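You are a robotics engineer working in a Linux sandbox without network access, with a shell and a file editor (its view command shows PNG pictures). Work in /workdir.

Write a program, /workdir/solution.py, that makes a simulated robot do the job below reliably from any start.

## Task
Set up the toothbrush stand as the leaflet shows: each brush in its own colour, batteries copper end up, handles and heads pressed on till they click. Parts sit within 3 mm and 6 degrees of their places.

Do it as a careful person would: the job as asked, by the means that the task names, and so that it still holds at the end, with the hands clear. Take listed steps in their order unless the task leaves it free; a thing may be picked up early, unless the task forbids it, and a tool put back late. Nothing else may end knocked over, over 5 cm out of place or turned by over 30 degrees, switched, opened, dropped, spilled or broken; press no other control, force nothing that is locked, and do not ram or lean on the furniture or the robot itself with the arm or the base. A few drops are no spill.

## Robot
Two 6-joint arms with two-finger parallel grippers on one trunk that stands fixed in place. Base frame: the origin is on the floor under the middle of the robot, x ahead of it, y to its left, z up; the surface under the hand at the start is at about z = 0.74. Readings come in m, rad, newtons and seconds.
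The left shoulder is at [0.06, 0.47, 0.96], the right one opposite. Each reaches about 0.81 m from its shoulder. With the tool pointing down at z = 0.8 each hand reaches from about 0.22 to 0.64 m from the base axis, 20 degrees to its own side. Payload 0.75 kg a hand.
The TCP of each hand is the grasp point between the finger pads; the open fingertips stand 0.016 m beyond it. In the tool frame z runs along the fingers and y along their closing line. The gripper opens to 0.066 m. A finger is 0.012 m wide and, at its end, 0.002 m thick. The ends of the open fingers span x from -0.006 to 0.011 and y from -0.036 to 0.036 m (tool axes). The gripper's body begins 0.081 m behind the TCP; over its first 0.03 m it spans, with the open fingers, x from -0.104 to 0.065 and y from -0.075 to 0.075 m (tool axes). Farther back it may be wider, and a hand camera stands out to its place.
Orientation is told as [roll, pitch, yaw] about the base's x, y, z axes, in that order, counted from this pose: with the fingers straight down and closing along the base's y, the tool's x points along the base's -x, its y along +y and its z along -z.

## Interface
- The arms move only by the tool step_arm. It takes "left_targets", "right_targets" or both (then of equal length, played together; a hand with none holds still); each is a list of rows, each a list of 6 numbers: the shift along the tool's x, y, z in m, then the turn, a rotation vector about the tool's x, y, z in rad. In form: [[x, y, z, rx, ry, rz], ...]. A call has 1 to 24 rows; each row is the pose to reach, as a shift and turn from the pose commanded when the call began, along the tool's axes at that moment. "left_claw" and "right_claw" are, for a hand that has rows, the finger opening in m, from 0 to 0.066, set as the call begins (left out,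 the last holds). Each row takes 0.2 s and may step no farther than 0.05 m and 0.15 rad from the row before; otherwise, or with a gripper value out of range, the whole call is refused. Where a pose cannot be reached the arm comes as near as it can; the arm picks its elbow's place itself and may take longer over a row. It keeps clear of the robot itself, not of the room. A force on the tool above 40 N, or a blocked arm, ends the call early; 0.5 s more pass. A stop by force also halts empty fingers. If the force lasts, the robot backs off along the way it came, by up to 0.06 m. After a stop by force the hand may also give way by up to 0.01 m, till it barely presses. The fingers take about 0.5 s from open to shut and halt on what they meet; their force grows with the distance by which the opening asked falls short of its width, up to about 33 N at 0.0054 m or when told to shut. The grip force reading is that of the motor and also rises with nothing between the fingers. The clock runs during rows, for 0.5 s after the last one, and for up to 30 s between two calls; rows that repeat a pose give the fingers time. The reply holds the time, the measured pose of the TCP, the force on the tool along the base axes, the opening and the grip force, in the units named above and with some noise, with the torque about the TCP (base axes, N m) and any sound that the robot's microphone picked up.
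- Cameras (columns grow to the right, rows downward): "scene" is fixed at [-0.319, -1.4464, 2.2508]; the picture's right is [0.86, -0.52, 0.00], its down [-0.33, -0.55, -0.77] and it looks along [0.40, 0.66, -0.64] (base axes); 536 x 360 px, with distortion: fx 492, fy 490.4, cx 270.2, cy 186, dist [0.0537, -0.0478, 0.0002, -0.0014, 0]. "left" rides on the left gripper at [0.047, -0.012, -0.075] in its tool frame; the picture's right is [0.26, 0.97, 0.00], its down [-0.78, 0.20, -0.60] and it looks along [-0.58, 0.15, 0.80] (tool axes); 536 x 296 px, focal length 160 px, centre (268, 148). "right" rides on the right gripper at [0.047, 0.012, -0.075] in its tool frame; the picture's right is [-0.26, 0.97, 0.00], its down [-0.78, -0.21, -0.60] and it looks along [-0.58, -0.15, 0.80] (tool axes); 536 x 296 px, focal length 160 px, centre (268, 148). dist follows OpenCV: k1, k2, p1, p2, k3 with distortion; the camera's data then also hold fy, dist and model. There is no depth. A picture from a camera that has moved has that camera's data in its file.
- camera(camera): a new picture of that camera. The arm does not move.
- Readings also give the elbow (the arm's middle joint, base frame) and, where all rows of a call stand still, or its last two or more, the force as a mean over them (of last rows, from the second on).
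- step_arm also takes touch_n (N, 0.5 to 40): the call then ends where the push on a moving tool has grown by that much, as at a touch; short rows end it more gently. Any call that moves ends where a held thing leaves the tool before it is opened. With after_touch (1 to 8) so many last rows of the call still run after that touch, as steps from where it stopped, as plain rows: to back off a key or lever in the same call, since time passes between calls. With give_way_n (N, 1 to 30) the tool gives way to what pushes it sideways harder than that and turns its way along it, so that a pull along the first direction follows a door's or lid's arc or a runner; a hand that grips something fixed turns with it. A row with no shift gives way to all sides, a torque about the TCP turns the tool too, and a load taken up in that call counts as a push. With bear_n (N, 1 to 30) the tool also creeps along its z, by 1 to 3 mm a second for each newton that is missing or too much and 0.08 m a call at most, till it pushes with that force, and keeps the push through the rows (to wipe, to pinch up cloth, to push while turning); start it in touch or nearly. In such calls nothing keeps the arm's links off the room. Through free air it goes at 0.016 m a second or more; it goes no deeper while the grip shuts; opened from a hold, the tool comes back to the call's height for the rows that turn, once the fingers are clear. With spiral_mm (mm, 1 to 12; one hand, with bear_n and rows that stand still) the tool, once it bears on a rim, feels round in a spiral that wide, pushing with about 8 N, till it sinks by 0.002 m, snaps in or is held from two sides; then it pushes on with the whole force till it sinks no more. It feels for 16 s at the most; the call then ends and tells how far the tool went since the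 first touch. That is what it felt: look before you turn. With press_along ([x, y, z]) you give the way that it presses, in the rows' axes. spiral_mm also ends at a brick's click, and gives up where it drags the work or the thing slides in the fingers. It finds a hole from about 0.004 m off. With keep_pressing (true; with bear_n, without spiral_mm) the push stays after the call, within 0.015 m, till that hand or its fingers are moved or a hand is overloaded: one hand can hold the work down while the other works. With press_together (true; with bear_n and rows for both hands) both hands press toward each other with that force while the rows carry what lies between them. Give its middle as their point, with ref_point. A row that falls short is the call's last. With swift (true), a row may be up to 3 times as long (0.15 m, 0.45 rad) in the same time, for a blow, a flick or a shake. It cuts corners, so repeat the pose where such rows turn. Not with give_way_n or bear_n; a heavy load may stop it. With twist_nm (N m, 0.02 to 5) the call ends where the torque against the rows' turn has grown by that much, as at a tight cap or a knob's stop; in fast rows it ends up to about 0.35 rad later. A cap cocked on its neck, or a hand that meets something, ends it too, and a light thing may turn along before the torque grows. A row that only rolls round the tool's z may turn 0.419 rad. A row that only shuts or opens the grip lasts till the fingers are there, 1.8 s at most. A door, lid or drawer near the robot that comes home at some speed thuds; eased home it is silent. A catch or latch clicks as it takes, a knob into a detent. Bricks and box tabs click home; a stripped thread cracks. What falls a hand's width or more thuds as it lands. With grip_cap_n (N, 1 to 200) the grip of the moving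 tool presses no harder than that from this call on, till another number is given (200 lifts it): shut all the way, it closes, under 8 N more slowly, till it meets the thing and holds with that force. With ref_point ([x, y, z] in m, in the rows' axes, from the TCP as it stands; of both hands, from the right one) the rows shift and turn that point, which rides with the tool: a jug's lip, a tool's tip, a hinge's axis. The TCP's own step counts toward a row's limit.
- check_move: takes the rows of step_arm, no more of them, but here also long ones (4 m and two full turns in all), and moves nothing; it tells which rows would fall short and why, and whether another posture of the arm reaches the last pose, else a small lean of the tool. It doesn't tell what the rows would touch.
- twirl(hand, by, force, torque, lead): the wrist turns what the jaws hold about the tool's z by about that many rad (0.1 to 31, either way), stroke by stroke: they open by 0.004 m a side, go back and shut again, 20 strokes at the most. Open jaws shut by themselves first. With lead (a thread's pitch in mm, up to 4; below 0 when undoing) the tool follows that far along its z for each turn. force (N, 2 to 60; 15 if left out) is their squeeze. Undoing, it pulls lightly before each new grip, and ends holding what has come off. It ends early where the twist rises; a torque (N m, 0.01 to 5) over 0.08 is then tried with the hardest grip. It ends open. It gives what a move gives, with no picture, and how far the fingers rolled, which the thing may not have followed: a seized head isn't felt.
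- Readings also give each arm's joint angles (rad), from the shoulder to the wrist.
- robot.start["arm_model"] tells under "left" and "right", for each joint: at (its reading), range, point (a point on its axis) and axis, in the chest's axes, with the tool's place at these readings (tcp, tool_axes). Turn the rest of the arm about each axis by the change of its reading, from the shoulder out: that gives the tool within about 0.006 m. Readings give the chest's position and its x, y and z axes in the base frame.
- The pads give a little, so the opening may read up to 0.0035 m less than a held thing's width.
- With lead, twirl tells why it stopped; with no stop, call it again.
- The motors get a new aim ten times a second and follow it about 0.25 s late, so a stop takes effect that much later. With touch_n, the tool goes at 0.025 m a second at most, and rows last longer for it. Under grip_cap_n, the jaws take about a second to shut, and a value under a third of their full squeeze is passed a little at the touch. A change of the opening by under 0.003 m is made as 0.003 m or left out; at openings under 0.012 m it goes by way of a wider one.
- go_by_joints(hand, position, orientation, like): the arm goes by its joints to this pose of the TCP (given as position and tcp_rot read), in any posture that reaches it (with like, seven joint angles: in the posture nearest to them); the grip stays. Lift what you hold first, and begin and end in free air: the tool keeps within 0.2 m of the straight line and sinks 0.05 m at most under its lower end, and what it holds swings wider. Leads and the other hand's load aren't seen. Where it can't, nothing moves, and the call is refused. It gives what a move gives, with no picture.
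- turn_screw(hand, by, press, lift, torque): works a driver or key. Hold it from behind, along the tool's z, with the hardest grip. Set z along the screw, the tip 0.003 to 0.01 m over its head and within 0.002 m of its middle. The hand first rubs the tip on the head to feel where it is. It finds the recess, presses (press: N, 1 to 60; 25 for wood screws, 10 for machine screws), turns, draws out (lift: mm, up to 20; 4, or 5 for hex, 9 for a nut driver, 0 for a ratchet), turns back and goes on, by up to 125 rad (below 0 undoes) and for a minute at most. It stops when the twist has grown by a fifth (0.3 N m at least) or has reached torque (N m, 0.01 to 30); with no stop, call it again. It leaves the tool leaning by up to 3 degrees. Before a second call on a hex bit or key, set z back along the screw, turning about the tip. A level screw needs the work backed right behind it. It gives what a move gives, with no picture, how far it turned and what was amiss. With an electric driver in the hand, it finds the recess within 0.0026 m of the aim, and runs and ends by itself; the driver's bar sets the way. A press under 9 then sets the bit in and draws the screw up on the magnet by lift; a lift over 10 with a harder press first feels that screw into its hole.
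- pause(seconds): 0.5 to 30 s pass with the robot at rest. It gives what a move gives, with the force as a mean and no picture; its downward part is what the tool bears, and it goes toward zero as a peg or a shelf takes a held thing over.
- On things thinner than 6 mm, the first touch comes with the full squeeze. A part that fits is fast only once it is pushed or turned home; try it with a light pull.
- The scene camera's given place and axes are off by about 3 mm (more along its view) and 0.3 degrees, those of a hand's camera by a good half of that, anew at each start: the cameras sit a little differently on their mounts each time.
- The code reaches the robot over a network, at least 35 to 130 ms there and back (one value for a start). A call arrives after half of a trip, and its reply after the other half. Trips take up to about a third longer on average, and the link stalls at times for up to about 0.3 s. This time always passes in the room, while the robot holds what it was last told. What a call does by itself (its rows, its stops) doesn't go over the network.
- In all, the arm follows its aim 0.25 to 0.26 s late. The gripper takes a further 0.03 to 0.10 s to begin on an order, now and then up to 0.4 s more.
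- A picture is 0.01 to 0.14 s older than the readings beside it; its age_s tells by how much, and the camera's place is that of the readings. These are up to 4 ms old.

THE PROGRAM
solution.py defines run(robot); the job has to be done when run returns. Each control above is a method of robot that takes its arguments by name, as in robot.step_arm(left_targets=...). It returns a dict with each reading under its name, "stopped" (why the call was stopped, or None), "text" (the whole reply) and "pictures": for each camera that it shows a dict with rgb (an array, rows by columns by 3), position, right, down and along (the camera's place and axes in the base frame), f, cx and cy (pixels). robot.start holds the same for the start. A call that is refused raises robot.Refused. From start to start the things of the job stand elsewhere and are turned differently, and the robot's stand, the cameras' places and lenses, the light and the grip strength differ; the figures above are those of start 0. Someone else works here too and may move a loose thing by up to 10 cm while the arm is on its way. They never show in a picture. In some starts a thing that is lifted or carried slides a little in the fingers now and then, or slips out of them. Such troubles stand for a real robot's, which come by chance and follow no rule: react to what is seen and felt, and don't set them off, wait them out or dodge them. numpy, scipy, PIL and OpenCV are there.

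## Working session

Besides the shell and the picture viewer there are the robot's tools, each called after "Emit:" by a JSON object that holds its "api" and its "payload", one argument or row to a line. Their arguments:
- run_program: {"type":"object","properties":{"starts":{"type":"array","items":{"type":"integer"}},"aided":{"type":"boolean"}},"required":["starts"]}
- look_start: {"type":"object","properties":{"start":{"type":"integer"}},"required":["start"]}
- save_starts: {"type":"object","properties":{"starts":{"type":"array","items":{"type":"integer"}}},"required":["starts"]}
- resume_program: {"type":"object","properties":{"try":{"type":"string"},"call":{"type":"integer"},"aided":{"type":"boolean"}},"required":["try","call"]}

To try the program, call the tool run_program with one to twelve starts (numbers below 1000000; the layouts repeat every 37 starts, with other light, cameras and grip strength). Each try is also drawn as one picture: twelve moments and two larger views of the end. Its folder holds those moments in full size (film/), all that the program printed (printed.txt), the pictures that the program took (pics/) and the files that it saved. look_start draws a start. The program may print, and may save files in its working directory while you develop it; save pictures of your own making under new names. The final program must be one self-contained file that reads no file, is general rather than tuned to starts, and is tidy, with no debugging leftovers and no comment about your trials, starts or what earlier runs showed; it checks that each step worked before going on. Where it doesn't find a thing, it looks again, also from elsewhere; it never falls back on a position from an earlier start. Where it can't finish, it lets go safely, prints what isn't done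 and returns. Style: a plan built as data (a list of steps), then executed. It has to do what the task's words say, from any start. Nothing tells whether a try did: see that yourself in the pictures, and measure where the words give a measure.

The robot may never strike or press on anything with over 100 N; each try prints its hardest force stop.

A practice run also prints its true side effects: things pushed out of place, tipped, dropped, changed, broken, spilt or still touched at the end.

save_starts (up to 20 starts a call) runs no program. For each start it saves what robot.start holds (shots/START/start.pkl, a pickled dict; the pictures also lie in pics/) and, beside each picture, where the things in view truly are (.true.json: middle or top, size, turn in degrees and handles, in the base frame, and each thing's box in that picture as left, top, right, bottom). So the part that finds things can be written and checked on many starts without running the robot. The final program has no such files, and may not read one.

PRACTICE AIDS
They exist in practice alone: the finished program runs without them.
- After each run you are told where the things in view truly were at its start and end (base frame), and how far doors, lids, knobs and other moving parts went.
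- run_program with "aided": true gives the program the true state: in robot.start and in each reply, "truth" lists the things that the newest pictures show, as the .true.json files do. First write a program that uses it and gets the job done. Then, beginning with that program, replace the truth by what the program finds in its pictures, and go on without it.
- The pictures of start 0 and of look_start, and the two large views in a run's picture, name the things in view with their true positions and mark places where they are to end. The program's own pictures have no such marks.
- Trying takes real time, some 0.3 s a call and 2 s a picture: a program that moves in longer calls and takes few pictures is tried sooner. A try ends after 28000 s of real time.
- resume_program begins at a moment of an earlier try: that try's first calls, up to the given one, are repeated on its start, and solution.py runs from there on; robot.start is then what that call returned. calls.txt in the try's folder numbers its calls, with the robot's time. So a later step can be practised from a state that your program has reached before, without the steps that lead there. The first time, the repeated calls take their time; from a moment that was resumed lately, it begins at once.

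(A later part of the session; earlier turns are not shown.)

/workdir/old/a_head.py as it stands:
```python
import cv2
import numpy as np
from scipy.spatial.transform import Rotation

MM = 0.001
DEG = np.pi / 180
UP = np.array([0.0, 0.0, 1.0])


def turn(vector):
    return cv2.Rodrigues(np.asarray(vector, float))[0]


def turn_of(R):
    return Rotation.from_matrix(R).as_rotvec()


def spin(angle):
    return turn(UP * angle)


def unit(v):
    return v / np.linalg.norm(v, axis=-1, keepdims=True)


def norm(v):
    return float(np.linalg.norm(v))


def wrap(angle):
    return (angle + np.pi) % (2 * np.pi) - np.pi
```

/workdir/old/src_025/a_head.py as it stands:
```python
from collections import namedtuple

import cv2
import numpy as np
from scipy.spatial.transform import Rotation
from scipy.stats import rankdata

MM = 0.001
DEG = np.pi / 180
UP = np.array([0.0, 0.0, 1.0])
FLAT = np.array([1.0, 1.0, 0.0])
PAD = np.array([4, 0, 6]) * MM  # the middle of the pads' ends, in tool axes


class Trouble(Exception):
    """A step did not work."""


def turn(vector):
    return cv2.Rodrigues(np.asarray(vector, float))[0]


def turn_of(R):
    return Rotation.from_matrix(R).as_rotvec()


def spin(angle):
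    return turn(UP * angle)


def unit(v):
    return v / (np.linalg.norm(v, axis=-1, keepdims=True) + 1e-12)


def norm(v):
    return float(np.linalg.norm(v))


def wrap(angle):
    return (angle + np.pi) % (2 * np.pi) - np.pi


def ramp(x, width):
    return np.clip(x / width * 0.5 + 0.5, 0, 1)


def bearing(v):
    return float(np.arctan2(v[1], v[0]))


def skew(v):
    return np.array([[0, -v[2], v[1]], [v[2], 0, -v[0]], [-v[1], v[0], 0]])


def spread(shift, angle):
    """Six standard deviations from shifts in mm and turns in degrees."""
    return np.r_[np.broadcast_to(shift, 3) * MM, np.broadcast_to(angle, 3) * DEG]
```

```bash
cd /workdir && ls && cat build.sh && cat DROP; wc -l src/*.py
```

```text
DROP
b1.py
build.sh
c1.py
c2.py
dev.py
e1.py
ed.py
h1.py
j.py
k1.py
k2.py
kin0.py
m1.py
mont.py
n.sh
old
p1.py
p2.py
pics
rp.py
rq.py
runs
s1.py
s2.py
shots
solution.py
src
start0
t1.py
t2.py
t3.py
t4.py
topview.py
tr.py
u1.py
u10.py
u11.py
u2.py
u3.py
u4.py
u5.py
u6.py
u7.py
u8.py
u9.py
up.py
v
x_run.py
y1.py
y2.py
y3.py
y4.py
y5.py
y6.py
y7.py
y8.py
y9.py
z1.py
z2.py
z3.py
z4.py
z5.py
z6.py
#!/bin/bash
# ./build.sh final | ./build.sh [RESUME] [STOP_AT] [ONLY]
cd /workdir
if [ "$1" = final ]; then cat src/*.py | grep -v '  #D$' > solution.py; else cat src/*.py dev.py > solution.py; echo "RESUME, STOP_AT, ONLY = ${1:-None}, ${2:-None}, ${3:-None}" >> solution.py; fi
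python3 -c "import ast;ast.parse(open('solution.py').read())" && wc -l solution.py
3 timer tube beaker cup battery handle head
   58 src/a_head.py
  114 src/b_shapes.py
   97 src/c_belief.py
  210 src/d_arm.py
  200 src/e_see.py
  146 src/f_find.py
  107 src/g_plan.py
  647 src/h_job.py
 1579 total
```

```bash
cd /workdir && cat src/a_head.py src/b_*.py src/c_*.py
```

```text
from collections import namedtuple
from itertools import product

import cv2
import numpy as np
from scipy.spatial.transform import Rotation
from scipy.stats import rankdata

MM = 0.001
DEG = np.pi / 180
UP = np.array([0.0, 0.0, 1.0])
FLAT = np.array([1.0, 1.0, 0.0])
PAD = np.array([4, 0, 6]) * MM  # the middle of the pads' ends, in tool axes


class Trouble(Exception):
    """A step did not work."""


def turn(vector):
    return cv2.Rodrigues(np.asarray(vector, float))[0]


def turn_of(R):
    return Rotation.from_matrix(R).as_rotvec()


def spin(angle):
    return turn(UP * angle)


def unit(v):
    return v / (np.linalg.norm(v, axis=-1, keepdims=True) + 1e-12)


def norm(v):
    return float(np.linalg.norm(v))


def wrap(angle):
    return (angle + np.pi) % (2 * np.pi) - np.pi


def ramp(x, width):
    return np.clip(x / width * 0.5 + 0.5, 0, 1)


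def bearing(v):
    return float(np.arctan2(v[1], v[0]))


def skew(v):
    return np.array([[0, -v[2], v[1]], [v[2], 0, -v[0]], [-v[1], v[0], 0]])


def spread(shift, angle):
    """Six standard deviations from shifts in mm and turns in degrees."""
    return np.r_[np.broadcast_to(shift, 3) * MM, np.broadcast_to(angle, 3) * DEG]


# ---------------------------------------------------------------- shapes (given in mm)

class Lathe:
    """A turned piece of one colour: radius against height."""

    def __init__(self, colour, profile, at=(0, 0, 0)):
        self.colour, self.profile, self.at = colour, np.array(profile) * MM, np.array(at) * MM
        a = np.linspace(0, 2 * np.pi, 24, endpoint=False)
        rings = [self.at + np.c_[r * np.cos(a), r * np.sin(a), z + 0 * a] for r, z in self.profile]
        self.hulls = np.array([np.vstack(pair) for pair in zip(rings, rings[1:])])
        self.middle = self.hulls.mean((0, 1))

    def radius(self, z):
        return np.interp(z, self.profile[:, 1], self.profile[:, 0])

    def outline(self, eye, step):
        """Points of the outline as seen from `eye`, and their outward normals."""
        eye = eye - self.at
        far, toward = np.hypot(*eye[:2]), bearing(eye)
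        P = np.vstack([[0, self.profile[0, 1]], self.profile, [0, self.profile[-1, 1]]])
        runs = np.diff(P, axis=0)
        faces = unit(np.c_[runs[:, 1], -runs[:, 0]])
        rows = []
        for start, run, n in zip(P, runs, faces):
            cosine = (start[0] + n[1] / n[0] * (start[1] - eye[2])) / far if n[0] > 1e-3 else 1
            if abs(cosine) < 1:
                k = max(1, round(norm(run) / step))
                along = start + np.outer((np.arange(k) + 0.5) / k, run)
                for a in toward + np.arccos(cosine), toward - np.arccos(cosine):
                    rows.append(np.c_[along, np.tile([*n, a], (k, 1))])
        for (r, z), m, n in zip(P[1:], faces, faces[1:]):
            if m[0] * n[1] > m[1] * n[0]:
                a = np.linspace(0, 2 * np.pi, max(8, int(2 * np.pi * r / step)), endpoint=False)
                sight = np.c_[far * np.cos(a - toward) - r, eye[2] - z + 0 * a]
                normal = unit(np.outer(abs(sight @ n), m) + np.outer(abs(sight @ m), n))
                rows.append(np.c_[r + 0 * a, z + 0 * a, normal, a][(sight @ m) * (sight @ n) < 0])
        r, z, nr, nz, a = np.vstack(rows).T
        return np.c_[r * np.cos(a), r * np.sin(a), z] + self.at, np.c_[nr * np.cos(a), nr * np.sin(a), nz]


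class Block:
    """A convex stack of rectangles of one colour: half depth, half width and height of each."""

    def __init__(self, colour, levels, at=(0, 0, 0)):
        self.colour, self.at = colour, np.array(at) * MM
        corners = [(i * x, j * y, z) for x, y, z in levels for i in (1, -1) for j in (1, -1)]
        self.hulls = np.array([corners]) * MM + self.at
        self.middle = self.hulls.mean((0, 1))

    def radius(self, z):
        return 0 * z + 0.8 * self.hulls[..., 1].max()

    def outline(self, eye, step):
        corners = self.hulls[0]
        rays, ahead = corners - eye, unit(self.middle - eye)
        across = unit(np.cross(ahead, [0.3, 0.5, 0.8]))
        flat = np.c_[rays @ across, rays @ np.cross(ahead, across)] / (rays @ ahead)[:, None]
        order = cv2.convexHull((flat * 1e3).astype("f4"), returnPoints=False)[:, 0]
        points, normals = [], []
        for i, j in zip(order, np.roll(order, 1)):
            k = max(1, int(norm(corners[i] - corners[j]) / step))
            n = unit(np.cross(rays[i], rays[j]))
            points.append(corners[i] + np.outer((np.arange(k) + 0.5) / k, corners[j] - corners[i]))
            normals.append(np.tile(-np.sign(n @ ahead) * n, (k, 1)))
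        return np.vstack(points), np.vstack(normals)


# ---------------------------------------------------------------- the kit

TABLE, TRAY, SLAB = 0.74, 8 * MM, 16 * MM
RINGS = {"blue": (-38, 97.5), "pink": (-38, 32.5), "green": (-38, -32.5), "yellow": (-38, -97.5)}
REAR_RINGS = {"timer": (32, 90), "tube": (32, 5), "beaker": (30, -88)}
SIZES = {"timer": (85, 15), "tube": (125, 14), "beaker": (81, 28), "cup": (43, 12.5), "battery": (50, 7),
         "handle": (104, 12.5), "head": (75, 7)}  # height and radius


def pieces_of(kind, colour):
    """What a thing looks like. Its origin is under its middle and its front faces -x.

    Plain pieces only hide what is behind them.
    """
    return {
        "stand": [Block("grey", [(68, 135, 5), (68, 135, 13.5), (65.5, 132.5, 16)])]
        + [Lathe(c, [(15.8, 16), (15.8, 31)], (*at, 0)) for c, at in RINGS.items()],
        "timer": [Lathe("purple", [(15, 0), (15, 12.5)]), Lathe("plain", [(13.5, 12.5), (13.5, 72)]),
                  Lathe("purple", [(15, 72), (15, 85)])],
        "tube": [Lathe("teal", [(12.4, 0), (13.4, 1.5), (13.9, 40), (14, 50.7)]), Lathe("white", [(13.9, 50.7), (14, 52.5)]),
                 Lathe("plain", [(14.2, 52.5), (14.6, 75)]), Block("teal", [(1.5, 20.5, 119), (1, 20.5, 125)])],
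        "beaker": [Lathe("orange", [(24, 0), (28.1, 81)])],
        "cup": [Lathe(colour, [(12, 0), (12.4, 33), (9.8, 33), (9.8, 43)])],
        "battery": [Lathe("black", [(7, 0), (7, 33.8)]), Lathe("copper", [(7, 33.8), (7, 49)])],
        "handle": [Lathe(colour, [(12.2, 0), (12.3, 54), (11.5, 72), (9.1, 85.5)])],
        "head": [Lathe(colour, [(6.8, 0), (6.9, 16), (6, 26), (4.1, 36), (3.1, 46), (3.2, 55)]),
                 Block(colour, [(2.2, 5.1, 56), (2.2, 5.1, 75)]),
                 Block("plain", [(4.5, 4.6, 56.5), (4.5, 4.6, 73)], (-6.8, 0, 0))],
    }[kind]


def front_of(kind):
    """What tells which way a part faces: points, their normals if it is round there, and the patterns that they show."""
    if kind == "head":  # the ends of the tufts, the middle rows tinted
        y, z = np.mgrid[-3.5:3.6:0.5, 57.6:73.6:0.48].reshape(2, -1)
        off = np.hypot((y + 1.5) % 3 - 1.5, (z - 56.85) % 2.9 - 1.45)
        pale = ramp(1.25 - off, 0.25) * np.where(abs(z - 65.55) < 2.9, 0.45, 1)
        return np.c_[0 * y - 11.3, y, z] * MM, None, {"pale": pale, "edge": ramp(off - 0.9, 0.5)}
    if kind == "handle":  # the button
        y, z = np.mgrid[-8:8.1:0.8, 39:55:1.1].reshape(2, -1)
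        normals = np.c_[-np.cos(y / 12.8), np.sin(y / 12.8), 0 * y]
        pale = ramp(1 - np.hypot(y / 4.8, (z - 46.3) / 5.2), 0.1)
        return (normals * 12.8 + np.outer(z, UP)) * MM, normals, {"pale": pale}
    x, y = np.mgrid[-6:6.1:0.5, -19:19.1:2].reshape(2, -1)  # the tube's crimp
    return np.c_[x, y, 0 * x + 122.5] * MM, None, {"teal": ramp(2 - abs(x), 0.5)}


# ---------------------------------------------------------------- what is known, and how well

class Belief:
    """One Kalman filter over the arms' errors, the cameras' mounts and the poses of all things."""

    def __init__(self):
        self.members, self.cov = [], np.zeros((0, 0))

    def add(self, member, sigma):
        member.slots = slice(len(self.cov), len(self.cov) + len(sigma))
        self.members.append(member)
        self.cov = np.pad(self.cov, (0, len(sigma)))
        self.cov[member.slots, member.slots] = np.diag(np.square(sigma))

    def shift(self, step):
        for member in self.members:
            member.shift(step[member.slots])

    def observe(self, H, miss, sigma):
        gain = self.cov @ H.T @ np.linalg.inv(H @ self.cov @ H.T + np.diag(np.square(sigma)))
        self.shift(gain @ miss)
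        self.cov = self.cov - gain @ H @ self.cov

    def save(self):
        return self.cov.copy(), [member.state() for member in self.members]

    def restore(self, saved):
        self.cov = saved[0].copy()
        for member, state in zip(self.members, saved[1]):
            member.__dict__.update(state)


class Body:
    """A rigid thing whose pose is kept relative to its parent: a hand, the stand or the room."""

    def __init__(self, belief, kind, colour=None):
        self.belief, self.kind, self.colour = belief, kind, colour
        self.name = "%s %s" % (colour, kind) if colour else kind
        self.pieces = pieces_of(kind, colour) if kind != "camera" else []
        self.parent, self.p, self.R, self.known = None, np.zeros(3), np.eye(3), False
        self.match, self.shown, self.sunk = 0.0, 0, -1.0  # how well and how much it showed; its hidden depth
        self.rolled = False  # it has lain on its side, so its front may face anywhere
        self.height, self.radius = np.array(SIZES.get(kind, (0, 0))) * MM
        belief.add(self, spread(1, 1))

    def pose(self):
        if self.parent is None:
            return self.p, self.R
        p, R = self.parent.pose()
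        return p + R @ self.p, R @ self.R

    def yaw(self):
        return bearing(self.pose()[1][:, 0])

    def twist(self):
        """How the filter's numbers move this body, as a twist about the room's origin."""
        if self.parent is None:
            J, R = np.zeros((6, len(self.belief.cov))), np.eye(3)
        else:
            J, R = self.parent.twist(), self.parent.pose()[1]
        J[:, self.slots] = np.block([[R, skew(self.pose()[0]) @ R], [0 * R, R]])
        return J

    def shift(self, step):
        self.p, self.R = self.p + step[:3], turn(step[3:]) @ self.R

    def state(self):
        return {key: getattr(self, key) for key in ("parent", "p", "R", "known")}

    def put(self, p, R, sigma, parent=None, pivot=None):
        """Start afresh from a pose in the room."""
        origin, axes = (np.zeros(3), np.eye(3)) if parent is None else parent.pose()
        self.parent, self.p, self.R, self.known = parent, (p - origin) @ axes, axes.T @ R, True
        self.belief.cov[self.slots] = self.belief.cov[:, self.slots] = 0
        self.blur(sigma, pivot)

    def lose(self):
        """It is not where it was; that place is kept as a hint."""
        (self.p, self.R), self.parent, self.known, self.sunk = self.pose(), None, False, -1.0

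    def blur(self, sigma, pivot=None):
        """It may have moved by about `sigma`, turning about `pivot` (in its parent's frame)."""
        T = np.eye(6)
        if pivot is not None:
            T[:3, 3:] = skew(pivot - self.p)
        self.belief.cov[self.slots, self.slots] += T @ np.diag(np.square(sigma) + 1e-10) @ T.T

    def loosen(self, amount):
        """It may have been nudged: in the fingers, in its socket or on the table."""
        if self.parent is None:
            self.blur(amount * spread([1, 1, 0], [0, 0, 0.5]))
        elif isinstance(self.parent, Body):
            self.blur(amount * spread(0.3, 0.3))
        else:
            self.blur(amount * spread([0.4, 0.1, 0.4], [0.6, 1.5, 0.5]), PAD)
```

```bash
cd /workdir && cat src/d_*.py src/e_*.py
```

```text
# ---------------------------------------------------------------- arms

DOWN = np.diag([-1.0, 1.0, -1.0])
JOINTS = [0, 1, 3, 4, 5, 6]
FINE = [1, 3, 4, 5]  # of these, the ones for small corrections
SAG = np.array([0, -12.5, 2, 0, -13, 0]) * 1e-3  # middle of each joint's dead band
PLAY = np.array([3.2, 19.5, 7.5, 3.0, 3.0, 3.0]) * 1e-3  # its half width
STICK = np.array([0.7, 1.5, 1.8, 2.5, 2.5, 2.5]) * 1e-3  # scatter of where a joint comes to rest
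STIFFNESS = np.array([180, 180, 180, 45, 45, 35.0])
DRIFT = np.array([4, 4, 4, 5, 5, 5]) * 1e-3  # the share of the joints' errors that changes with posture
OPEN = 0.066


def tool_axes(heading, lean):
    """Fingers pointing down, then leant forward by `lean` toward `heading`."""
    return spin(heading) @ turn([0, -lean, 0]) @ DOWN


def camera_axes(picture):
    return Rotation.from_matrix(np.array([picture[k] for k in ("right", "down", "along")]).T).as_matrix()


class Arm:
    """One arm. It moves in true coordinates and makes up for its joints' errors and friction."""

    def __init__(self, robot, side, belief):
        self.robot, self.side, self.belief = robot, side, belief
        self.sign = 1 if side == "left" else -1
        model = robot.start["arm_model"][side]
        chest = np.array(robot.start["chest position"])
        self.zero = np.array(model["at"])[JOINTS]
        self.limits = np.array(model["range"])[JOINTS]
        self.points = np.array(model["point"])[JOINTS] + chest
        self.axes = unit(np.array(model["axis"])[JOINTS])
        self.tcp = np.array(model["tcp"]) + chest
        self.tool = Rotation.from_matrix(np.array(model["tool_axes"]).T).as_matrix()
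        self.shoulder = self.points[1]
        self.errors = np.zeros(12)  # lasting joint offsets, then those that drift
        belief.add(self, np.r_[[0.04] * 6, DRIFT])
        self.read(robot.start)
        self.command, self.seen_at = self.q.copy(), self.q.copy()
        self.friction = np.c_[SAG, PLAY]
        self.friction_cov = np.array([np.diag([0.01 ** 2, (0.2 * d) ** 2]) for d in PLAY])
        picture, (p, R) = robot.start["pictures"][side], self.pose()
        self.mount_axes, self.mount_places = R.T @ camera_axes(picture), []
        self.camera = Body(belief, "camera")
        self.camera.put(np.array(picture["position"]), camera_axes(picture), spread(1.7, 0.2), self)
        self.gain, self.held, self.imprint, self.heard = np.ones(3), None, None, ""

    def forward(self, q):
        R, t, axes, points = np.eye(3), np.zeros(3), np.empty((6, 3)), np.empty((6, 3))
        for j, angle in enumerate(q - self.zero):
            axes[j], points[j] = R @ self.axes[j], R @ self.points[j] + t
            R = R @ turn(self.axes[j] * angle)
            t = points[j] - R @ self.points[j]
        p = R @ self.tcp + t
        return p, R @ self.tool, np.vstack([np.cross(axes, p - points).T, axes.T])

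    def true(self, q):
        return self.forward(q + self.errors[:6] + self.errors[6:])

    def pose(self):
        return self.true(self.q)[:2]

    def twist(self):
        p, _, J = self.true(self.q)
        J[:3] += skew(p) @ J[3:]
        full = np.zeros((6, len(self.belief.cov)))
        full[:, self.slots] = np.hstack([J, J])
        return full

    def shift(self, step):
        self.errors = self.errors + step

    def state(self):
        return {"errors": self.errors}

    def drift(self):
        """Forget the part of the errors that belongs to the posture last seen from."""
        keep = 0.97 * np.exp(-norm(self.q - self.seen_at) / 1.5)
        slots, cov = np.arange(self.slots.start + 6, self.slots.stop), self.belief.cov
        cov[slots] *= keep
        cov[:, slots] *= keep
        cov[slots, slots] += (1 - keep ** 2) * DRIFT ** 2
        self.errors, self.seen_at = self.errors * np.repeat([1, keep], 6), self.q

    def joints_for(self, p, R, near=None):
        """Joint readings that put the TCP at a pose (elbow up, wrist bent down), or None."""
        q = near
        if q is None:
            toward = bearing(p - 0.2 * R[:, 2] - self.shoulder)
            q = np.array([toward, 0.5, 1.5, 0, 1.2, wrap(toward - bearing(R[:, 1]) + np.pi / 2)])
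        for _ in range(25):
            p1, R1, J = self.true(q)
            miss = np.r_[p - p1, 0.3 * cv2.Rodrigues(R @ R1.T)[0].ravel()]
            if norm(miss) < 3e-5:
                return q
            J[3:] *= 0.3
            step = np.linalg.solve(J.T @ J + 1e-5 * np.eye(6), J.T @ miss)
            q = np.clip(q + step / max(1, norm(step) / 0.5), *self.limits.T)
        return None

    def locate(self, q, p, R, trust):
        """Refine rounded joint readings with the tool pose that the robot derives from them."""
        p1, R1, J = self.forward(q)
        weight = np.array([5, 5, 5, 1.5, 1.5, 1.5])
        miss, J = np.r_[p - p1, turn_of(R @ R1.T)] * weight, J * weight[:, None]
        self.q = q + np.linalg.solve(J.T @ J + trust * np.eye(6), J.T @ miss)

    def read(self, reply):
        self.reply, self.gap = reply, reply[self.side + "_finger_gap"]
        R = Rotation.from_euler("xyz", reply[self.side + "_tcp_rot"]).as_matrix() @ DOWN
        self.locate(np.array(reply[self.side + "_joint angles"])[JOINTS], reply[self.side + "_position"], R, 0.3)

    def picture(self):
        picture = self.robot.camera(camera=self.side)["pictures"][self.side]
        R = camera_axes(picture) @ self.mount_axes.T
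        self.mount_places.append((picture["position"] - self.forward(self.q)[0]) @ R)
        self.locate(self.q, picture["position"] - R @ np.mean(self.mount_places[:40], 0), R, 0.02)
        self.drift()
        return picture

    def send(self, commands, claw=None, **options):
        """Play joint commands as rows of step_arm."""
        path, poses = [self.command], [self.forward(self.command)]
        for q in commands:
            (p0, R0, _), (p1, R1, _) = poses[-1], self.forward(q)
            n = int(max(norm(p1 - p0) / 0.042, norm(turn_of(R1 @ R0.T)) / 0.13)) + 1
            path += list(np.linspace(path[-1], q, n + 1)[1:])
            poses += [self.forward(q) for q in path[-n:]]
        if claw is not None:
            options[self.side + "_claw"] = float(np.clip(claw, 0, OPEN))
        for i in range(1, len(path), 24):
            p0, R0, _ = poses[i - 1]
            rows = [np.r_[(p - p0) @ R0, turn_of(R0.T @ R)].tolist() for p, R, _ in poses[i:i + 24]]
            self.read(self.robot.step_arm(**{self.side + "_targets": rows}, **options))
            self.command = path[i:i + 24][-1]
            self.heard += str(self.reply.get("heard", ""))
            if self.reply["stopped"]:
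                self.command = self.q + self.friction[:, 0]
                self.friction_cov[:, 0, 0] += self.friction[:, 1] ** 2
                break
        if self.held and self.gap < 0.005:
            part, self.held = self.held, None
            part.lose()
            raise Trouble("the %s slipped from the fingers" % part.name)

    def follow(self, path, claw=None, force=None, **options):
        """Lead the joints along a path, each command ahead by the joint's dead band.

        With `force` (one for each pose, or one for all) the commands also lie so far beyond
        the path that the tool pushes with that force.
        """
        middle, play = self.friction.T
        side = np.clip((self.command - self.q - middle) / play, -1, 1) * np.any(path != self.q, axis=0)
        start, last, commands = self.q, self.q, []
        for q in path:
            side = np.clip(side + (q - last) / 4e-4, -1, 1)
            commands.append(q + middle + play * side)
            last = q
        if force is not None:
            forces = np.broadcast_to(force, (len(path), 3))
            commands = [c + self.bend(q, f) for c, q, f in zip(commands, path, forces)]
        self.send(commands + commands[-1:], claw, **options)
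        if force is None and not self.reply["stopped"]:
            self.learn_friction(side, norm(last - start))

    def bend(self, q, force):
        """How far the joints give under a force along the line through the tool or what it holds."""
        p, R, J = self.true(q)
        lever = R @ self.held.p if self.held else np.zeros(3)
        return J.T @ np.r_[force, np.cross(lever, force)] / STIFFNESS

    def learn_friction(self, side, travel):
        for j in np.flatnonzero(np.abs(side) == 1):
            cov, h = self.friction_cov[j], np.array([1, side[j]])
            cov[0, 0] += 0.1 * STICK[j] ** 2 + (0.01 * travel) ** 2
            gain = cov @ h / (h @ cov @ h + STICK[j] ** 2)
            self.friction[j] += gain * (self.command[j] - self.q[j] - h @ self.friction[j])
            cov -= np.outer(gain, h @ cov)
        self.friction[:, 1] = np.clip(self.friction[:, 1], 0.3 * PLAY, 2 * PLAY)

    def line(self, p, R, step=0.02, start=None):
        """The joint path along a straight line."""
        q = self.q if start is None else start
        p0, R0, _ = self.true(q)
        w = turn_of(R @ R0.T)
        n, path = int(max(norm(p - p0) / step, norm(w) / (5 * step))) + 1, []
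        for t in np.arange(1, n + 1) / n:
            q = self.joints_for(p0 + t * (p - p0), turn(t * w) @ R0, q)
            if q is None:
                raise Trouble("a pose is out of the %s arm's reach" % self.side)
            path.append(q)
        return path

    def move(self, p, R=None, step=0.02, **options):
        self.follow(self.line(p, self.pose()[1] if R is None else R, step), **options)

    def nudge(self, point, shifts, **options):
        """Shift a point that rides with the tool by a few millimetres. The base and the elbow stay stuck."""
        p, _, J = self.true(self.q)
        rates = np.vstack([J[:3] + skew(p - point) @ J[3:], J[5]])[:, FINE]
        path = np.tile(self.q, (len(shifts), 1))
        path[:, FINE] += np.linalg.solve(rates, np.pad(shifts, ((0, 0), (0, 1))).T).T
        self.follow(path, **options)

    def grip(self, opening, **options):
        self.send([self.q + self.friction[:, 0]] * 4, opening, **options)


# ---------------------------------------------------------------- seeing

# hue, half width of the hue and least saturation
HUES = {"blue": (210, 25, 0.35), "pink": (338, 22, 0.24), "green": (125, 32, 0.22), "yellow": (52, 13, 0.35),
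        "orange": (24, 13, 0.55), "purple": (268, 30, 0.2), "teal": (165, 23, 0.22), "copper": (34, 12, 0.45)}
WOOD = (38, 0.66)  # the table's hue and its greatest saturation
CHROMA = np.eye(3) - 0.98 / 3
FINGER = np.array([(x, y, z) for z, xs, ys in ((16, (-2, 9.5), (0, 2)), (-68, (-18, 35), (0, 24)))
                   for x in xs for y in ys]) * MM


def sample(image, uv):
    uv = uv.astype("f4")
    return cv2.remap(image, uv[..., 0], uv[..., 1], cv2.INTER_LINEAR, borderMode=cv2.BORDER_REPLICATE)


class View:
    """A picture from a hand camera."""

    def __init__(self, arm, picture):
        self.arm, self.picture, self.f = arm, picture, picture["f"]
        self.centre = np.array([picture["cx"], picture["cy"]]) - 0.5
        self.size = np.array(picture["rgb"].shape[1::-1])
        self.balance()
        self.aim()
        p, R = arm.pose()
        self.fingers = np.zeros(self.size[::-1], np.uint8)
        for side in (1, -1):
            self.fill(self.fingers, p + (FINGER + [0, arm.gap / 2, 0]) * [1, side, 1] @ R.T, 1)

    def balance(self):
        self.rgb = (self.picture["rgb"] / 255 * self.arm.gain).astype("f4")
        self.hsv, self.maps = cv2.cvtColor(self.rgb, cv2.COLOR_RGB2HSV), {}

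    def aim(self):
        self.p, self.R = self.arm.camera.pose()

    def project(self, points):
        d = (points - self.p) @ self.R
        return d[..., :2] / np.maximum(d[..., 2:], 1e-3) * self.f + self.centre

    def rays(self, uv):
        return np.c_[(uv - self.centre) / self.f, np.ones(len(uv))] @ self.R.T

    def inside(self, uv, border=3):
        return ((uv > border) & (uv < self.size - 1 - border)).all(-1)

    def fill(self, image, points, value):
        corners = (np.clip(self.project(points), -2e3, 2e3) * 16).astype("i4")
        cv2.fillConvexPoly(image, cv2.convexHull(corners), value, shift=4)

    def like(self, colour):
        """For each pixel, how much it is of that colour or look."""
        if colour not in self.maps:
            hue, saturation, value = self.hsv.transpose(2, 0, 1)
            if colour in ("grey", "white"):
                like = ramp(0.3 - saturation, 0.1)
            elif colour == "speckle":
                rough = cv2.blur(abs(value - cv2.blur(value, (7, 7))), (7, 7)) / (cv2.blur(value, (7, 7)) + 0.1)
                like = self.like("grey") * ramp(rough - 0.04, 0.02) * ramp(value - 0.2, 0.1)
            elif colour == "edge":
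                shade = np.log(self.rgb + 0.05)
                like = np.sqrt(np.hypot(cv2.Sobel(shade, -1, 1, 0), cv2.Sobel(shade, -1, 0, 1)).max(2))
            elif colour == "pale":
                like = self.rgb.min(2)
            elif colour == "black":
                like = ramp(0.25 - value, 0.08)
            else:
                middle, width, least = HUES[colour]
                like = ramp(width - abs((hue - middle + 180) % 360 - 180), 4) * ramp(saturation * value - 0.06, 0.03)
                like *= ramp(saturation - least, 0.35 if colour == "copper" else 0.1)
                if colour in ("yellow", "orange"):
                    like *= ramp(abs(hue - WOOD[0]) / 4 + (saturation - WOOD[1]) / 0.2 - 1, 0.6)
            self.maps[colour] = like.astype("f4")
        return self.maps[colour]

    def paint(self, bodies):
        """The pieces in view from far to near, and a picture of their numbers."""
        layers = [(0, None, Lathe("black", [(0, 0), (0, 1)]), None, None)]  # the fingers
        for body in bodies:
            p, R = body.pose()
            for piece in body.pieces:
                offset = p + R @ piece.middle - self.p
                if piece.colour == "grey":
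                    layers.append((9, body, piece, p, R))
                elif offset @ self.R[:, 2] > 0.03 and self.inside(self.project(offset + self.p), -80):
                    between = body.parent is self.arm and piece.hulls[..., 1].max() < self.arm.gap / 2 + 4 * MM
                    layers.append((norm(offset) - between, body, piece, p, R))
        layers = [layer[1:] for layer in sorted(layers, key=lambda layer: -layer[0])]
        numbers = np.full(self.size[::-1], -1, np.int16)
        for k, (body, piece, p, R) in enumerate(layers):
            if body is None:
                numbers[self.fingers > 0] = k
                continue
            for hull in p + piece.hulls @ R.T:
                if ((hull - self.p) @ self.R[:, 2]).max() > 0.01:
                    self.fill(numbers, hull, k)
        return layers, numbers, np.array([piece.colour for _, piece, _, _ in layers] + [""])

    def outlines(self, bodies):
        """The visible outline of each piece: points on its body, their pixels and their normals there."""
        layers, numbers, colours = self.paint(bodies)
        for k, (body, piece, p, R) in enumerate(layers):
            if body is None or piece.colour == "plain":
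                continue
            step = (4 if piece.colour == "grey" else 1.5) * norm(p + R @ piece.middle - self.p) / self.f
            points, normals = piece.outline((self.p - p) @ R, step)
            uv, normals = self.project(p + points @ R.T), unit((normals @ R.T @ self.R)[:, :2])
            keep = self.inside(uv, 4) & (points[:, 2] > (5.1 * MM if piece.colour == "grey" else body.sunk))
            points, uv, normals = points[keep], uv[keep], normals[keep]
            outer, inner = (numbers[tuple(np.rint(uv + t * normals).astype(int).T[::-1])] for t in (2.5, -1))
            keep = (outer < k) & (colours[outer] != piece.colour) & ((inner <= k) | (colours[inner] == piece.colour))
            if keep.sum() > 2:
                yield body, piece, points[keep], uv[keep], normals[keep]

    def cover(self, body, bodies):
        """How much of a body's place in the picture has the body's colours."""
        layers, numbers, colours = self.paint(bodies)
        likes = [self.like(colours[k])[numbers == k] for k, layer in enumerate(layers)
                 if layer[0] is body and colours[k] != "plain"]
        return float(np.concatenate(likes + [np.zeros(10)]).mean())

    def edges(self, colour, uv, normals, reach):
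        """How far out along each normal the colour ends, and whether it does so clearly."""
        t, rows = np.arange(-reach - 4, reach + 4.01, 0.5), np.arange(len(uv))
        across = uv[:, None] + t[:, None] * normals[:, None]
        total, j = np.cumsum(sample(self.like(colour), across), 1), np.arange(8, len(t) - 8)
        drop = (total[:, j - 1] - total[:, j - 6] - total[:, j + 5] + total[:, j]) / 5
        k = j[np.argmax(drop - 0.15 * abs(t[j]) / reach, 1)]
        clear = drop[rows, k - 8] > 0.3
        if reach > 3:
            return t[k], clear
        rgb = sample(self.rgb, across)
        change = (rgb[rows, k - 4] - rgb[rows, k + 4]) @ (np.eye(3) if colour == "black" else CHROMA)
        slope = cv2.GaussianBlur(-np.gradient(np.einsum("ntc,nc->nt", rgb, unit(change)), axis=1), (5, 1), 1.0)
        k = k - 3 + np.argmax(slope[rows[:, None], k[:, None] + np.arange(-3, 4)], 1)
        a, b, c = (slope[rows, k + i] for i in (-1, 0, 1))
        finer = 0.5 * (a - c) / np.minimum(a - 2 * b + c, -1e-9)
        return t[k] + 0.5 * finer, clear & (abs(finer) <= 0.6) & (b > 0.008)

    def marks(self, bodies, ignore, reach):
        """For each body and piece: outline points, where the picture has them, normals, and which are clear."""
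        marks = {}
        for body, piece, points, uv, normals in self.outlines(bodies):
            if body not in ignore:
                out, clear = self.edges(piece.colour, uv, normals, reach)
                marks.setdefault(body, []).append((piece, points, uv + out[:, None] * normals, normals, clear))
        return marks

    def fit(self, bodies, ignore=(), guide=None):
        """Update the belief so that the bodies' outlines lie on the picture's edges; rate each body.

        A guide, made of rough marks, brings the outlines near first.
        """
        belief = self.arm.belief
        self.aim()
        prior, moved = np.linalg.inv(belief.cov), np.zeros(len(belief.cov))
        for reach in (200, 7, 7, 4, 2, 2) if guide else (7, 4, 2, 2):
            marks = guide if reach == 200 else self.marks(bodies, ignore, reach)
            camera = self.arm.camera.twist()
            twists = {body: body.twist() - camera for body in marks}
            for scale in (0.6 * reach, 0.35 * reach):
                H, g = prior.copy(), -prior @ moved
                for body, twist in twists.items():
                    h, b = self.evidence(body, marks[body], scale)
                    H += twist.T @ h @ twist
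                    g += twist.T @ b
                step = np.linalg.solve(H, g)
                belief.shift(step)
                moved += step
                self.aim()
        belief.cov = np.linalg.inv(H)
        belief.cov = (belief.cov + belief.cov.T) / 2
        for body in bodies:
            if body not in marks and body not in ignore:
                body.match, body.shown = 0.0, 0

    def evidence(self, body, marks, scale):
        """What a body's edges tell about its twist relative to the camera."""
        (p, R), H, g, hits = body.pose(), np.zeros((6, 6)), np.zeros(6), []
        for piece, points, uv, normals, clear in marks:
            points = p + points @ R.T
            d = (points - self.p) @ self.R
            miss = ((uv - self.project(points)) * normals).sum(1)
            G = np.c_[normals, -(normals * d[:, :2]).sum(1) / d[:, 2]] * self.f / d[:, 2:] @ self.R.T
            # Two more unknowns: the piece looks swollen, and its glossy flanks fade into the background.
            pixel = d[:, 2].mean() / self.f
            flank = (1 - (unit(self.project(points + R[:, 2] * MM) - self.project(points)) * normals).sum(1) ** 2) ** 4
            J = np.c_[G, np.cross(points, G), np.ones(len(G)), flank]
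            weight = clear / (1 + (miss / scale) ** 2) ** 2 * 2.0 / (1 + len(G) / 60)
            h, b = J.T @ (J * weight[:, None]), J.T @ (weight * miss)
            k = h[:6, 6:] @ np.linalg.inv(h[6:, 6:] + np.diag([0.25 ** -2, (0.5 * MM / pixel) ** -2]))
            H += h[:6, :6] - k @ h[6:, :6]
            g += b[:6] - k @ b[6:]
            hits += zip(clear / (1 + (miss / (1.2 + 0.6 * MM / pixel * flank)) ** 4), 1.4 - flank)
        hits, weights = np.transpose(hits)
        body.match, body.shown = hits @ weights / weights.sum(), len(hits)
        return H, g
```

```bash
cd /workdir && cat src/f_*.py src/g_*.py
```

```text
# ---------------------------------------------------------------- finding

GRID = np.stack(np.meshgrid(np.linspace(0.17, 0.9, 244), np.linspace(-0.62, 0.7, 440), 0), -1).reshape(-1, 3)


def seen_share(view, image, points):
    """An image's value at points of the room, and which of them the view shows."""
    uv = view.project(points).reshape(len(points), -1, 2)
    shown = view.inside(uv, 0) & (sample(view.fingers, uv) == 0)
    return sample(image, uv) * shown, shown


def search_stand(view):
    """The stand's likeliest pose in one view, as (score, place, axes)."""
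    soft = {c: cv2.GaussianBlur(cv2.morphologyEx(view.like(c), cv2.MORPH_CLOSE, np.ones((13, 13))), (0, 0), 3)
            for c in RINGS}
    rings = {c: np.array([*at, 26]) * MM for c, at in RINGS.items()}
    slab = np.array([(x, y, 17) for x in (-60, 5, 55) for y in (-125, -65, 0, 65, 125)]) * MM
    best = (0, None, None)
    for anchor in "pink", "green":
        spots = GRID + UP * (TABLE + 26 * MM)
        values = seen_share(view, soft[anchor], spots.reshape(-1, 440, 3))[0].ravel()
        spots = spots[np.argsort(-values)[:1500]]
        for yaw in np.arange(-75, 76, 3) * DEG:
            for scale in 0.88, 1, 1.12:
                axes = spin(yaw) * [scale, scale, 1]
                origin = (spots - axes @ rings[anchor])[:, None]
                colours = sum(seen_share(view, soft[c], origin + axes @ rings[c])[0][:, 0] for c in RINGS) / 4
                speckle, shown = seen_share(view, view.like("speckle"), origin + slab @ axes.T)
                score = colours * speckle.sum(1) / (shown.sum(1) + 2)
                if score.max() > best[0]:
                    best = (score.max(), origin[score.argmax(), 0], spin(yaw))
    return best


def stand_guide(view, stand, p, R):
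    """Rough marks that lead the stand's outline to a pose found in this view."""
    points = np.repeat([piece.middle for piece in stand.pieces[1:]], 2, axis=0)
    normals = np.tile(np.eye(2), (4, 1))
    return {stand: [(stand.pieces[0], points, view.project(p + points @ R.T), normals, np.ones(8, bool))]}


def likeness(view, maps, body, feet, axes):
    """How well a view fits the body with its foot and axis so, and how much of it would show."""
    sight = feet + axes * body.height / 2 - view.p
    margin = 2.5 * np.linalg.norm(sight, axis=1, keepdims=True) / view.f + 1 * MM
    sight = unit(sight)
    side = unit(np.cross(axes, sight))
    along, steep = np.cross(sight, side), abs((axes * sight).sum(1, keepdims=True))
    score, count, whole = 0, 0, 0
    pieces = [piece for piece in body.pieces if piece.colour not in ("plain", "white")]
    for k, piece in enumerate(pieces):
        low, high = piece.hulls[..., 2].min(), piece.hulls[..., 2].max()
        levels = np.linspace(low + 2 * MM, high - 2 * MM, 2 + int((high - low) / 0.012))
        radii = piece.radius(levels)
        inner = [feet + axes * z + side * r * u for z, r in zip(levels, radii) for u in (-0.55, 0, 0.55)]
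        outer = [feet + axes * z + side * (r + margin) * u for z, r in zip(levels, radii) for u in (-1, 1)]
        ends = [(feet + axes * z + along * u * (r * steep + margin), feet + axes * z + along * u * (r * steep - margin))
                for z, r, u in ((low, radii[0], -1), (high, radii[-1], 1))]
        ends = ends[:1] * (k == 0) + ends[1:] * (k == len(pieces) - 1)
        inner, outer = inner + [end[1] for end in ends] * 2, outer + [end[0] for end in ends] * 2
        (a, shown), (b, clear) = (seen_share(view, maps[piece.colour], np.stack(x, 1)) for x in (inner, outer))
        score = score + (a.sum(1) - b.sum(1) * shown.sum(1) / np.maximum(clear.sum(1), 1) * 1.2)
        count, whole = count + shown.sum(1), whole + len(inner)
    return score / whole, count / whole


def search_part(views, part, others, level=TRAY, lying=False):
    """A part's likeliest pose on a level over the table, apart from the other things, as (score, foot, axis)."""
    main = max(part.pieces, key=lambda piece: np.ptp(piece.hulls[..., 2]) * (piece.colour in HUES))
    middles = GRID + UP * (TABLE + level + (part.radius if lying else main.middle[2]))
    maps, votes = [], 0
    for view in views:
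        _, numbers, colours = view.paint(others)
        maps.append({piece.colour: view.like(piece.colour)
                     * (1 - cv2.dilate((colours[numbers] == piece.colour).astype("f4"), np.ones((3, 3))))
                     for piece in part.pieces if piece.colour != "plain"})
        votes = votes + seen_share(view, maps[-1][main.colour], middles.reshape(-1, 440, 3))[0].ravel()
    middles = middles[np.argsort(-votes)[:min(2500, np.count_nonzero(votes > 0.3) + 1)]]
    best = (0, None, None)
    for axis in [spin(a)[:, 0] for a in np.arange(0, 360, 10) * DEG] if lying else [UP]:
        feet, axes = middles - axis * main.middle[2], np.tile(axis, (len(middles), 1))
        scores, shown = np.sum([likeness(v, m, part, feet, axes) for v, m in zip(views, maps)], 0)
        scores = scores / (np.maximum(shown, 1) + 0.3)
        if scores.max() > best[0]:
            best = (scores.max(), feet[scores.argmax()], axis)
    return best


def correlation(values, pattern):
    return unit(values - values.mean(1, keepdims=True)) @ unit(pattern - pattern.mean())


def search_front(view, part):
    """The turn about its axis that brings a part's front to where a view has it, as (score, turn)."""
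    (p, R), (points, normals, patterns), best = part.pose(), front_of(part.kind), (0, 0)
    depths = (-1.5, 0, 1.5) if normals is None else (0,)
    shifts = np.array([[(x, 0, z)] for x in depths for z in np.arange(-2.5, 3, 0.5)]) * MM @ R.T
    for angle in np.arange(-75, 76) * DEG:
        axes, shown = R @ spin(angle), np.ones(len(points), bool)
        if normals is not None:
            shown = (unit(((view.p - p) @ axes - points) * FLAT) * normals).sum(1) > 0.68
        if shown.mean() > 0.35:
            uv = view.project(p + points[shown] @ axes.T + shifts)
            scores = np.mean([correlation(rankdata(sample(view.like(cue), uv), axis=1), pattern[shown])
                              for cue, pattern in patterns.items()], 0)
            best = max(best, (scores.max() - 0.1 * abs(angle), angle))
    return best


class Imprint:
    """How a held part looked. It rides with the camera, so any change there is a slip in the fingers."""

    def __init__(self, view, part):
        layers, numbers, _ = view.paint([part])
        own = np.isin(numbers, [k for k, layer in enumerate(layers) if layer[0] is part]).astype("u1")
        uv = np.argwhere(cv2.dilate(own, np.ones((5, 5))))[:, ::-1]
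        uv, (foot, axes) = uv[::len(uv) // 2500 + 1], part.pose()
        eye, rays = (view.p - foot) @ axes, view.rays(uv) @ axes
        a, b = (rays[:, :2] ** 2).sum(1), -rays[:, :2] @ eye[:2]
        to_wall = (b - np.sqrt(np.maximum(b * b - a * (eye[:2] @ eye[:2] - part.radius ** 2), 0))) / a
        to_top = (part.height - eye[2]) / rays[:, 2] * (rays[:, 2] < 0)
        points = eye + rays * np.maximum(to_wall, to_top)[:, None]
        free = points[:, 2] > part.sunk
        self.points, self.values = points[free], sample(view.like("edge"), uv[None, free])[0]
        self.p, self.R, self.slipped = part.p, part.R, np.zeros(2)

    def follow(self, view, part):
        """Slide the part along its axis and swing it between the pads till it is as a new view has it."""
        (p, R), relief, slides, best = view.arm.pose(), view.like("edge"), np.arange(-8, 34, 0.5), (-np.inf,)
        for swing in range(-30, 31):
            T = R @ turn([0, swing * DEG, 0])
            feet = p + R @ PAD + (self.p - PAD - np.outer(slides * MM, self.R[:, 2])) @ T.T
            values = sample(relief, view.project(feet[:, None] + self.points @ (T @ self.R).T))
            scores = correlation(values, self.values)
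            scores -= 0.1 * (np.tanh(abs(slides) / 4) + np.tanh(abs(swing) / 4))
            k = scores.argmax()
            best = max(best, (scores[k], (slides[k], swing), feet[k], T @ self.R), key=lambda story: story[0])
        NOTE("slip", best[0], *best[1])  #D
        if norm(best[1] - self.slipped) > 0.9:
            self.slipped = np.array(best[1])
            slide, swing = 0.4 + 0.15 * abs(self.slipped)
            part.put(*best[2:], spread([0.5, 0.2, slide], [0.3, swing, 0.3]), view.arm, PAD)
        part.loosen(0.3)


# ---------------------------------------------------------------- room to move

PLATFORM = np.array([0.185, 0.81])  # the front and the top of the plate that the arms stand on


def box_points(xs, ys, zs):
    spans = [np.linspace(a, b, int((b - a) / 14) + 2) for a, b in (xs, ys, zs)]
    return np.stack(np.meshgrid(*spans), -1).reshape(-1, 3) * MM


BLADE = np.array([FINGER[i] + (FINGER[i + 4] - FINGER[i]) * t for i in range(4) for t in np.linspace(0, 1, 12)])
PALM = np.vstack([box_points((-35, 35), (-78, 78), (-94, -81)), box_points((45, 68), (-28, 28), (-105, -72)),
                  box_points((-115, -40), (-22, 22), (-113, -100)), box_points((-40, 40), (-40, 40), (-230, -217)),
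                  box_points((-40, 40), (-40, 40), (-160, -147))])


def hand_points(gap, load=None):
    """Points on the hand, and on what it holds, in tool axes."""
    blade = BLADE + [0, gap / 2, 0]
    points = [PALM, blade, blade * [1, -1, 1]]
    if load:
        a, z = np.meshgrid(np.arange(8) * np.pi / 4, np.linspace(0, load.height, 6))
        points.append(load.p + np.c_[load.radius * np.cos(a.ravel()), load.radius * np.sin(a.ravel()), z.ravel()] @ load.R.T)
    return np.vstack(points)


def clearance(points, bodies):
    """The least distance from points to the robot's platform or to any of the bodies."""
    least = (points[:, ::2] - PLATFORM).max(1).min()
    for body in bodies:
        p, R = body.pose()
        local = (points - p) @ R
        if body.kind == "stand":
            gaps = (abs(local) - np.array([68, 135, 31]) * MM).max(1)
        else:
            radius = {"tube": 21 * MM, "head": 11 * MM}.get(body.kind, body.radius)
            gaps = np.maximum(np.hypot(local[:, 0], local[:, 1]) - radius, abs(local[:, 2] - body.height / 2) - body.height / 2)
        least = min(least, gaps.min())
    return least


def awkwardness(arm, p, R, points=None, bodies=()):
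    """A cost for a pose: stretched arm, straight or rolled wrist, little room. Infinite if it can't be had."""
    stretch = norm(p - 0.2 * R[:, 2] - arm.shoulder)
    room = 0.02 if points is None or stretch > 0.59 else clearance(p + points @ R.T, bodies)
    low = (p + PALM @ R.T)[:, 2].min() < TABLE + 0.02
    q = arm.joints_for(p, R) if stretch < 0.59 and room > 2 * MM and not low else None
    if q is None or q[4] < 0.2:
        return np.inf
    excess = [(stretch - 0.53) / 0.025, (0.75 - q[4]) / 0.2, (abs(q[3]) - 0.9) / 0.4, (abs(q[5]) - 2.2) / 0.3,
              (0.02 - room) / 0.006]
    return float(np.sum(np.maximum(excess, 0) ** 2) + 0.1 * q[3] ** 2 + 0.1 * q[5] ** 2)


def holding(point, heading, lean):
    """The TCP pose that has the pads at a point."""
    R = tool_axes(heading, lean)
    return point - R @ PAD, R


def column(arm, q, height):
    """The joint path straight up from a posture to a height, as far as the arm reaches."""
    (p, R, _), path = arm.true(q), [q]
    for z in np.linspace(p[2], height, max(0, int((height - p[2] + 0.018) / 0.022)) + 1)[1:]:
        q = arm.joints_for(p * FLAT + UP * z, R, q)
        if q is None:
            break
        path.append(q)
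    return path


def route(arm, p, R, bodies):
    """A joint path up, across and down to a pose: as low as leaves room, so that little can fall far."""
    p0, goal = arm.pose()[0], arm.joints_for(p, R)
    if goal is None:
        raise Trouble("a pose is out of the %s arm's reach" % arm.side)
    points = hand_points(OPEN if arm.held is None else arm.gap, arm.held)
    best = (-np.inf, None)
    for height in np.arange(min(p0[2], p[2]), 1.12, 0.015):
        up, down = column(arm, arm.q, height), column(arm, goal, height)[::-1]
        n = int(max(abs(down[0] - up[-1]) / [0.06, 0.06, 0.06, 0.13, 0.13, 0.13])) + 2
        across = up[-1] + np.outer((1 - np.cos(np.linspace(0, np.pi, n + 3)[1:])) / 2, down[0] - up[-1])
        rooms = []
        for q in np.linspace(up[-1], down[0], 2 * n):
            p1, R1, _ = arm.true(q)
            world = p1 + points @ R1.T
            wanted = min(0.025, 0.008 + 0.3 * min(norm((p1 - p0) * FLAT), norm((p1 - p) * FLAT)))
            rooms.append(min(clearance(world, bodies), world[:, 2].min() - TABLE - TRAY) - wanted)
        if min(rooms) > best[0] + MM:
            best = (min(rooms), up[1:] + list(across) + down[1:])
        if best[0] >= -MM:
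            break
    if best[0] < -0.012:
        raise Trouble("the %s arm finds no clear way" % arm.side)
    return best[1]


def slid(p, yaw, ring, end):
    """The stand's place and turn after a ring, free to turn in the fingers, is led to a point."""
    point = p + spin(yaw) @ ring
    step = (end - point) / 20
    for _ in range(20):
        lever = spin(yaw) @ ring * FLAT
        yaw += np.cross(lever, step)[2] / (0.095 ** 2 + lever @ lever)
    return end - spin(yaw) @ ring, yaw
```

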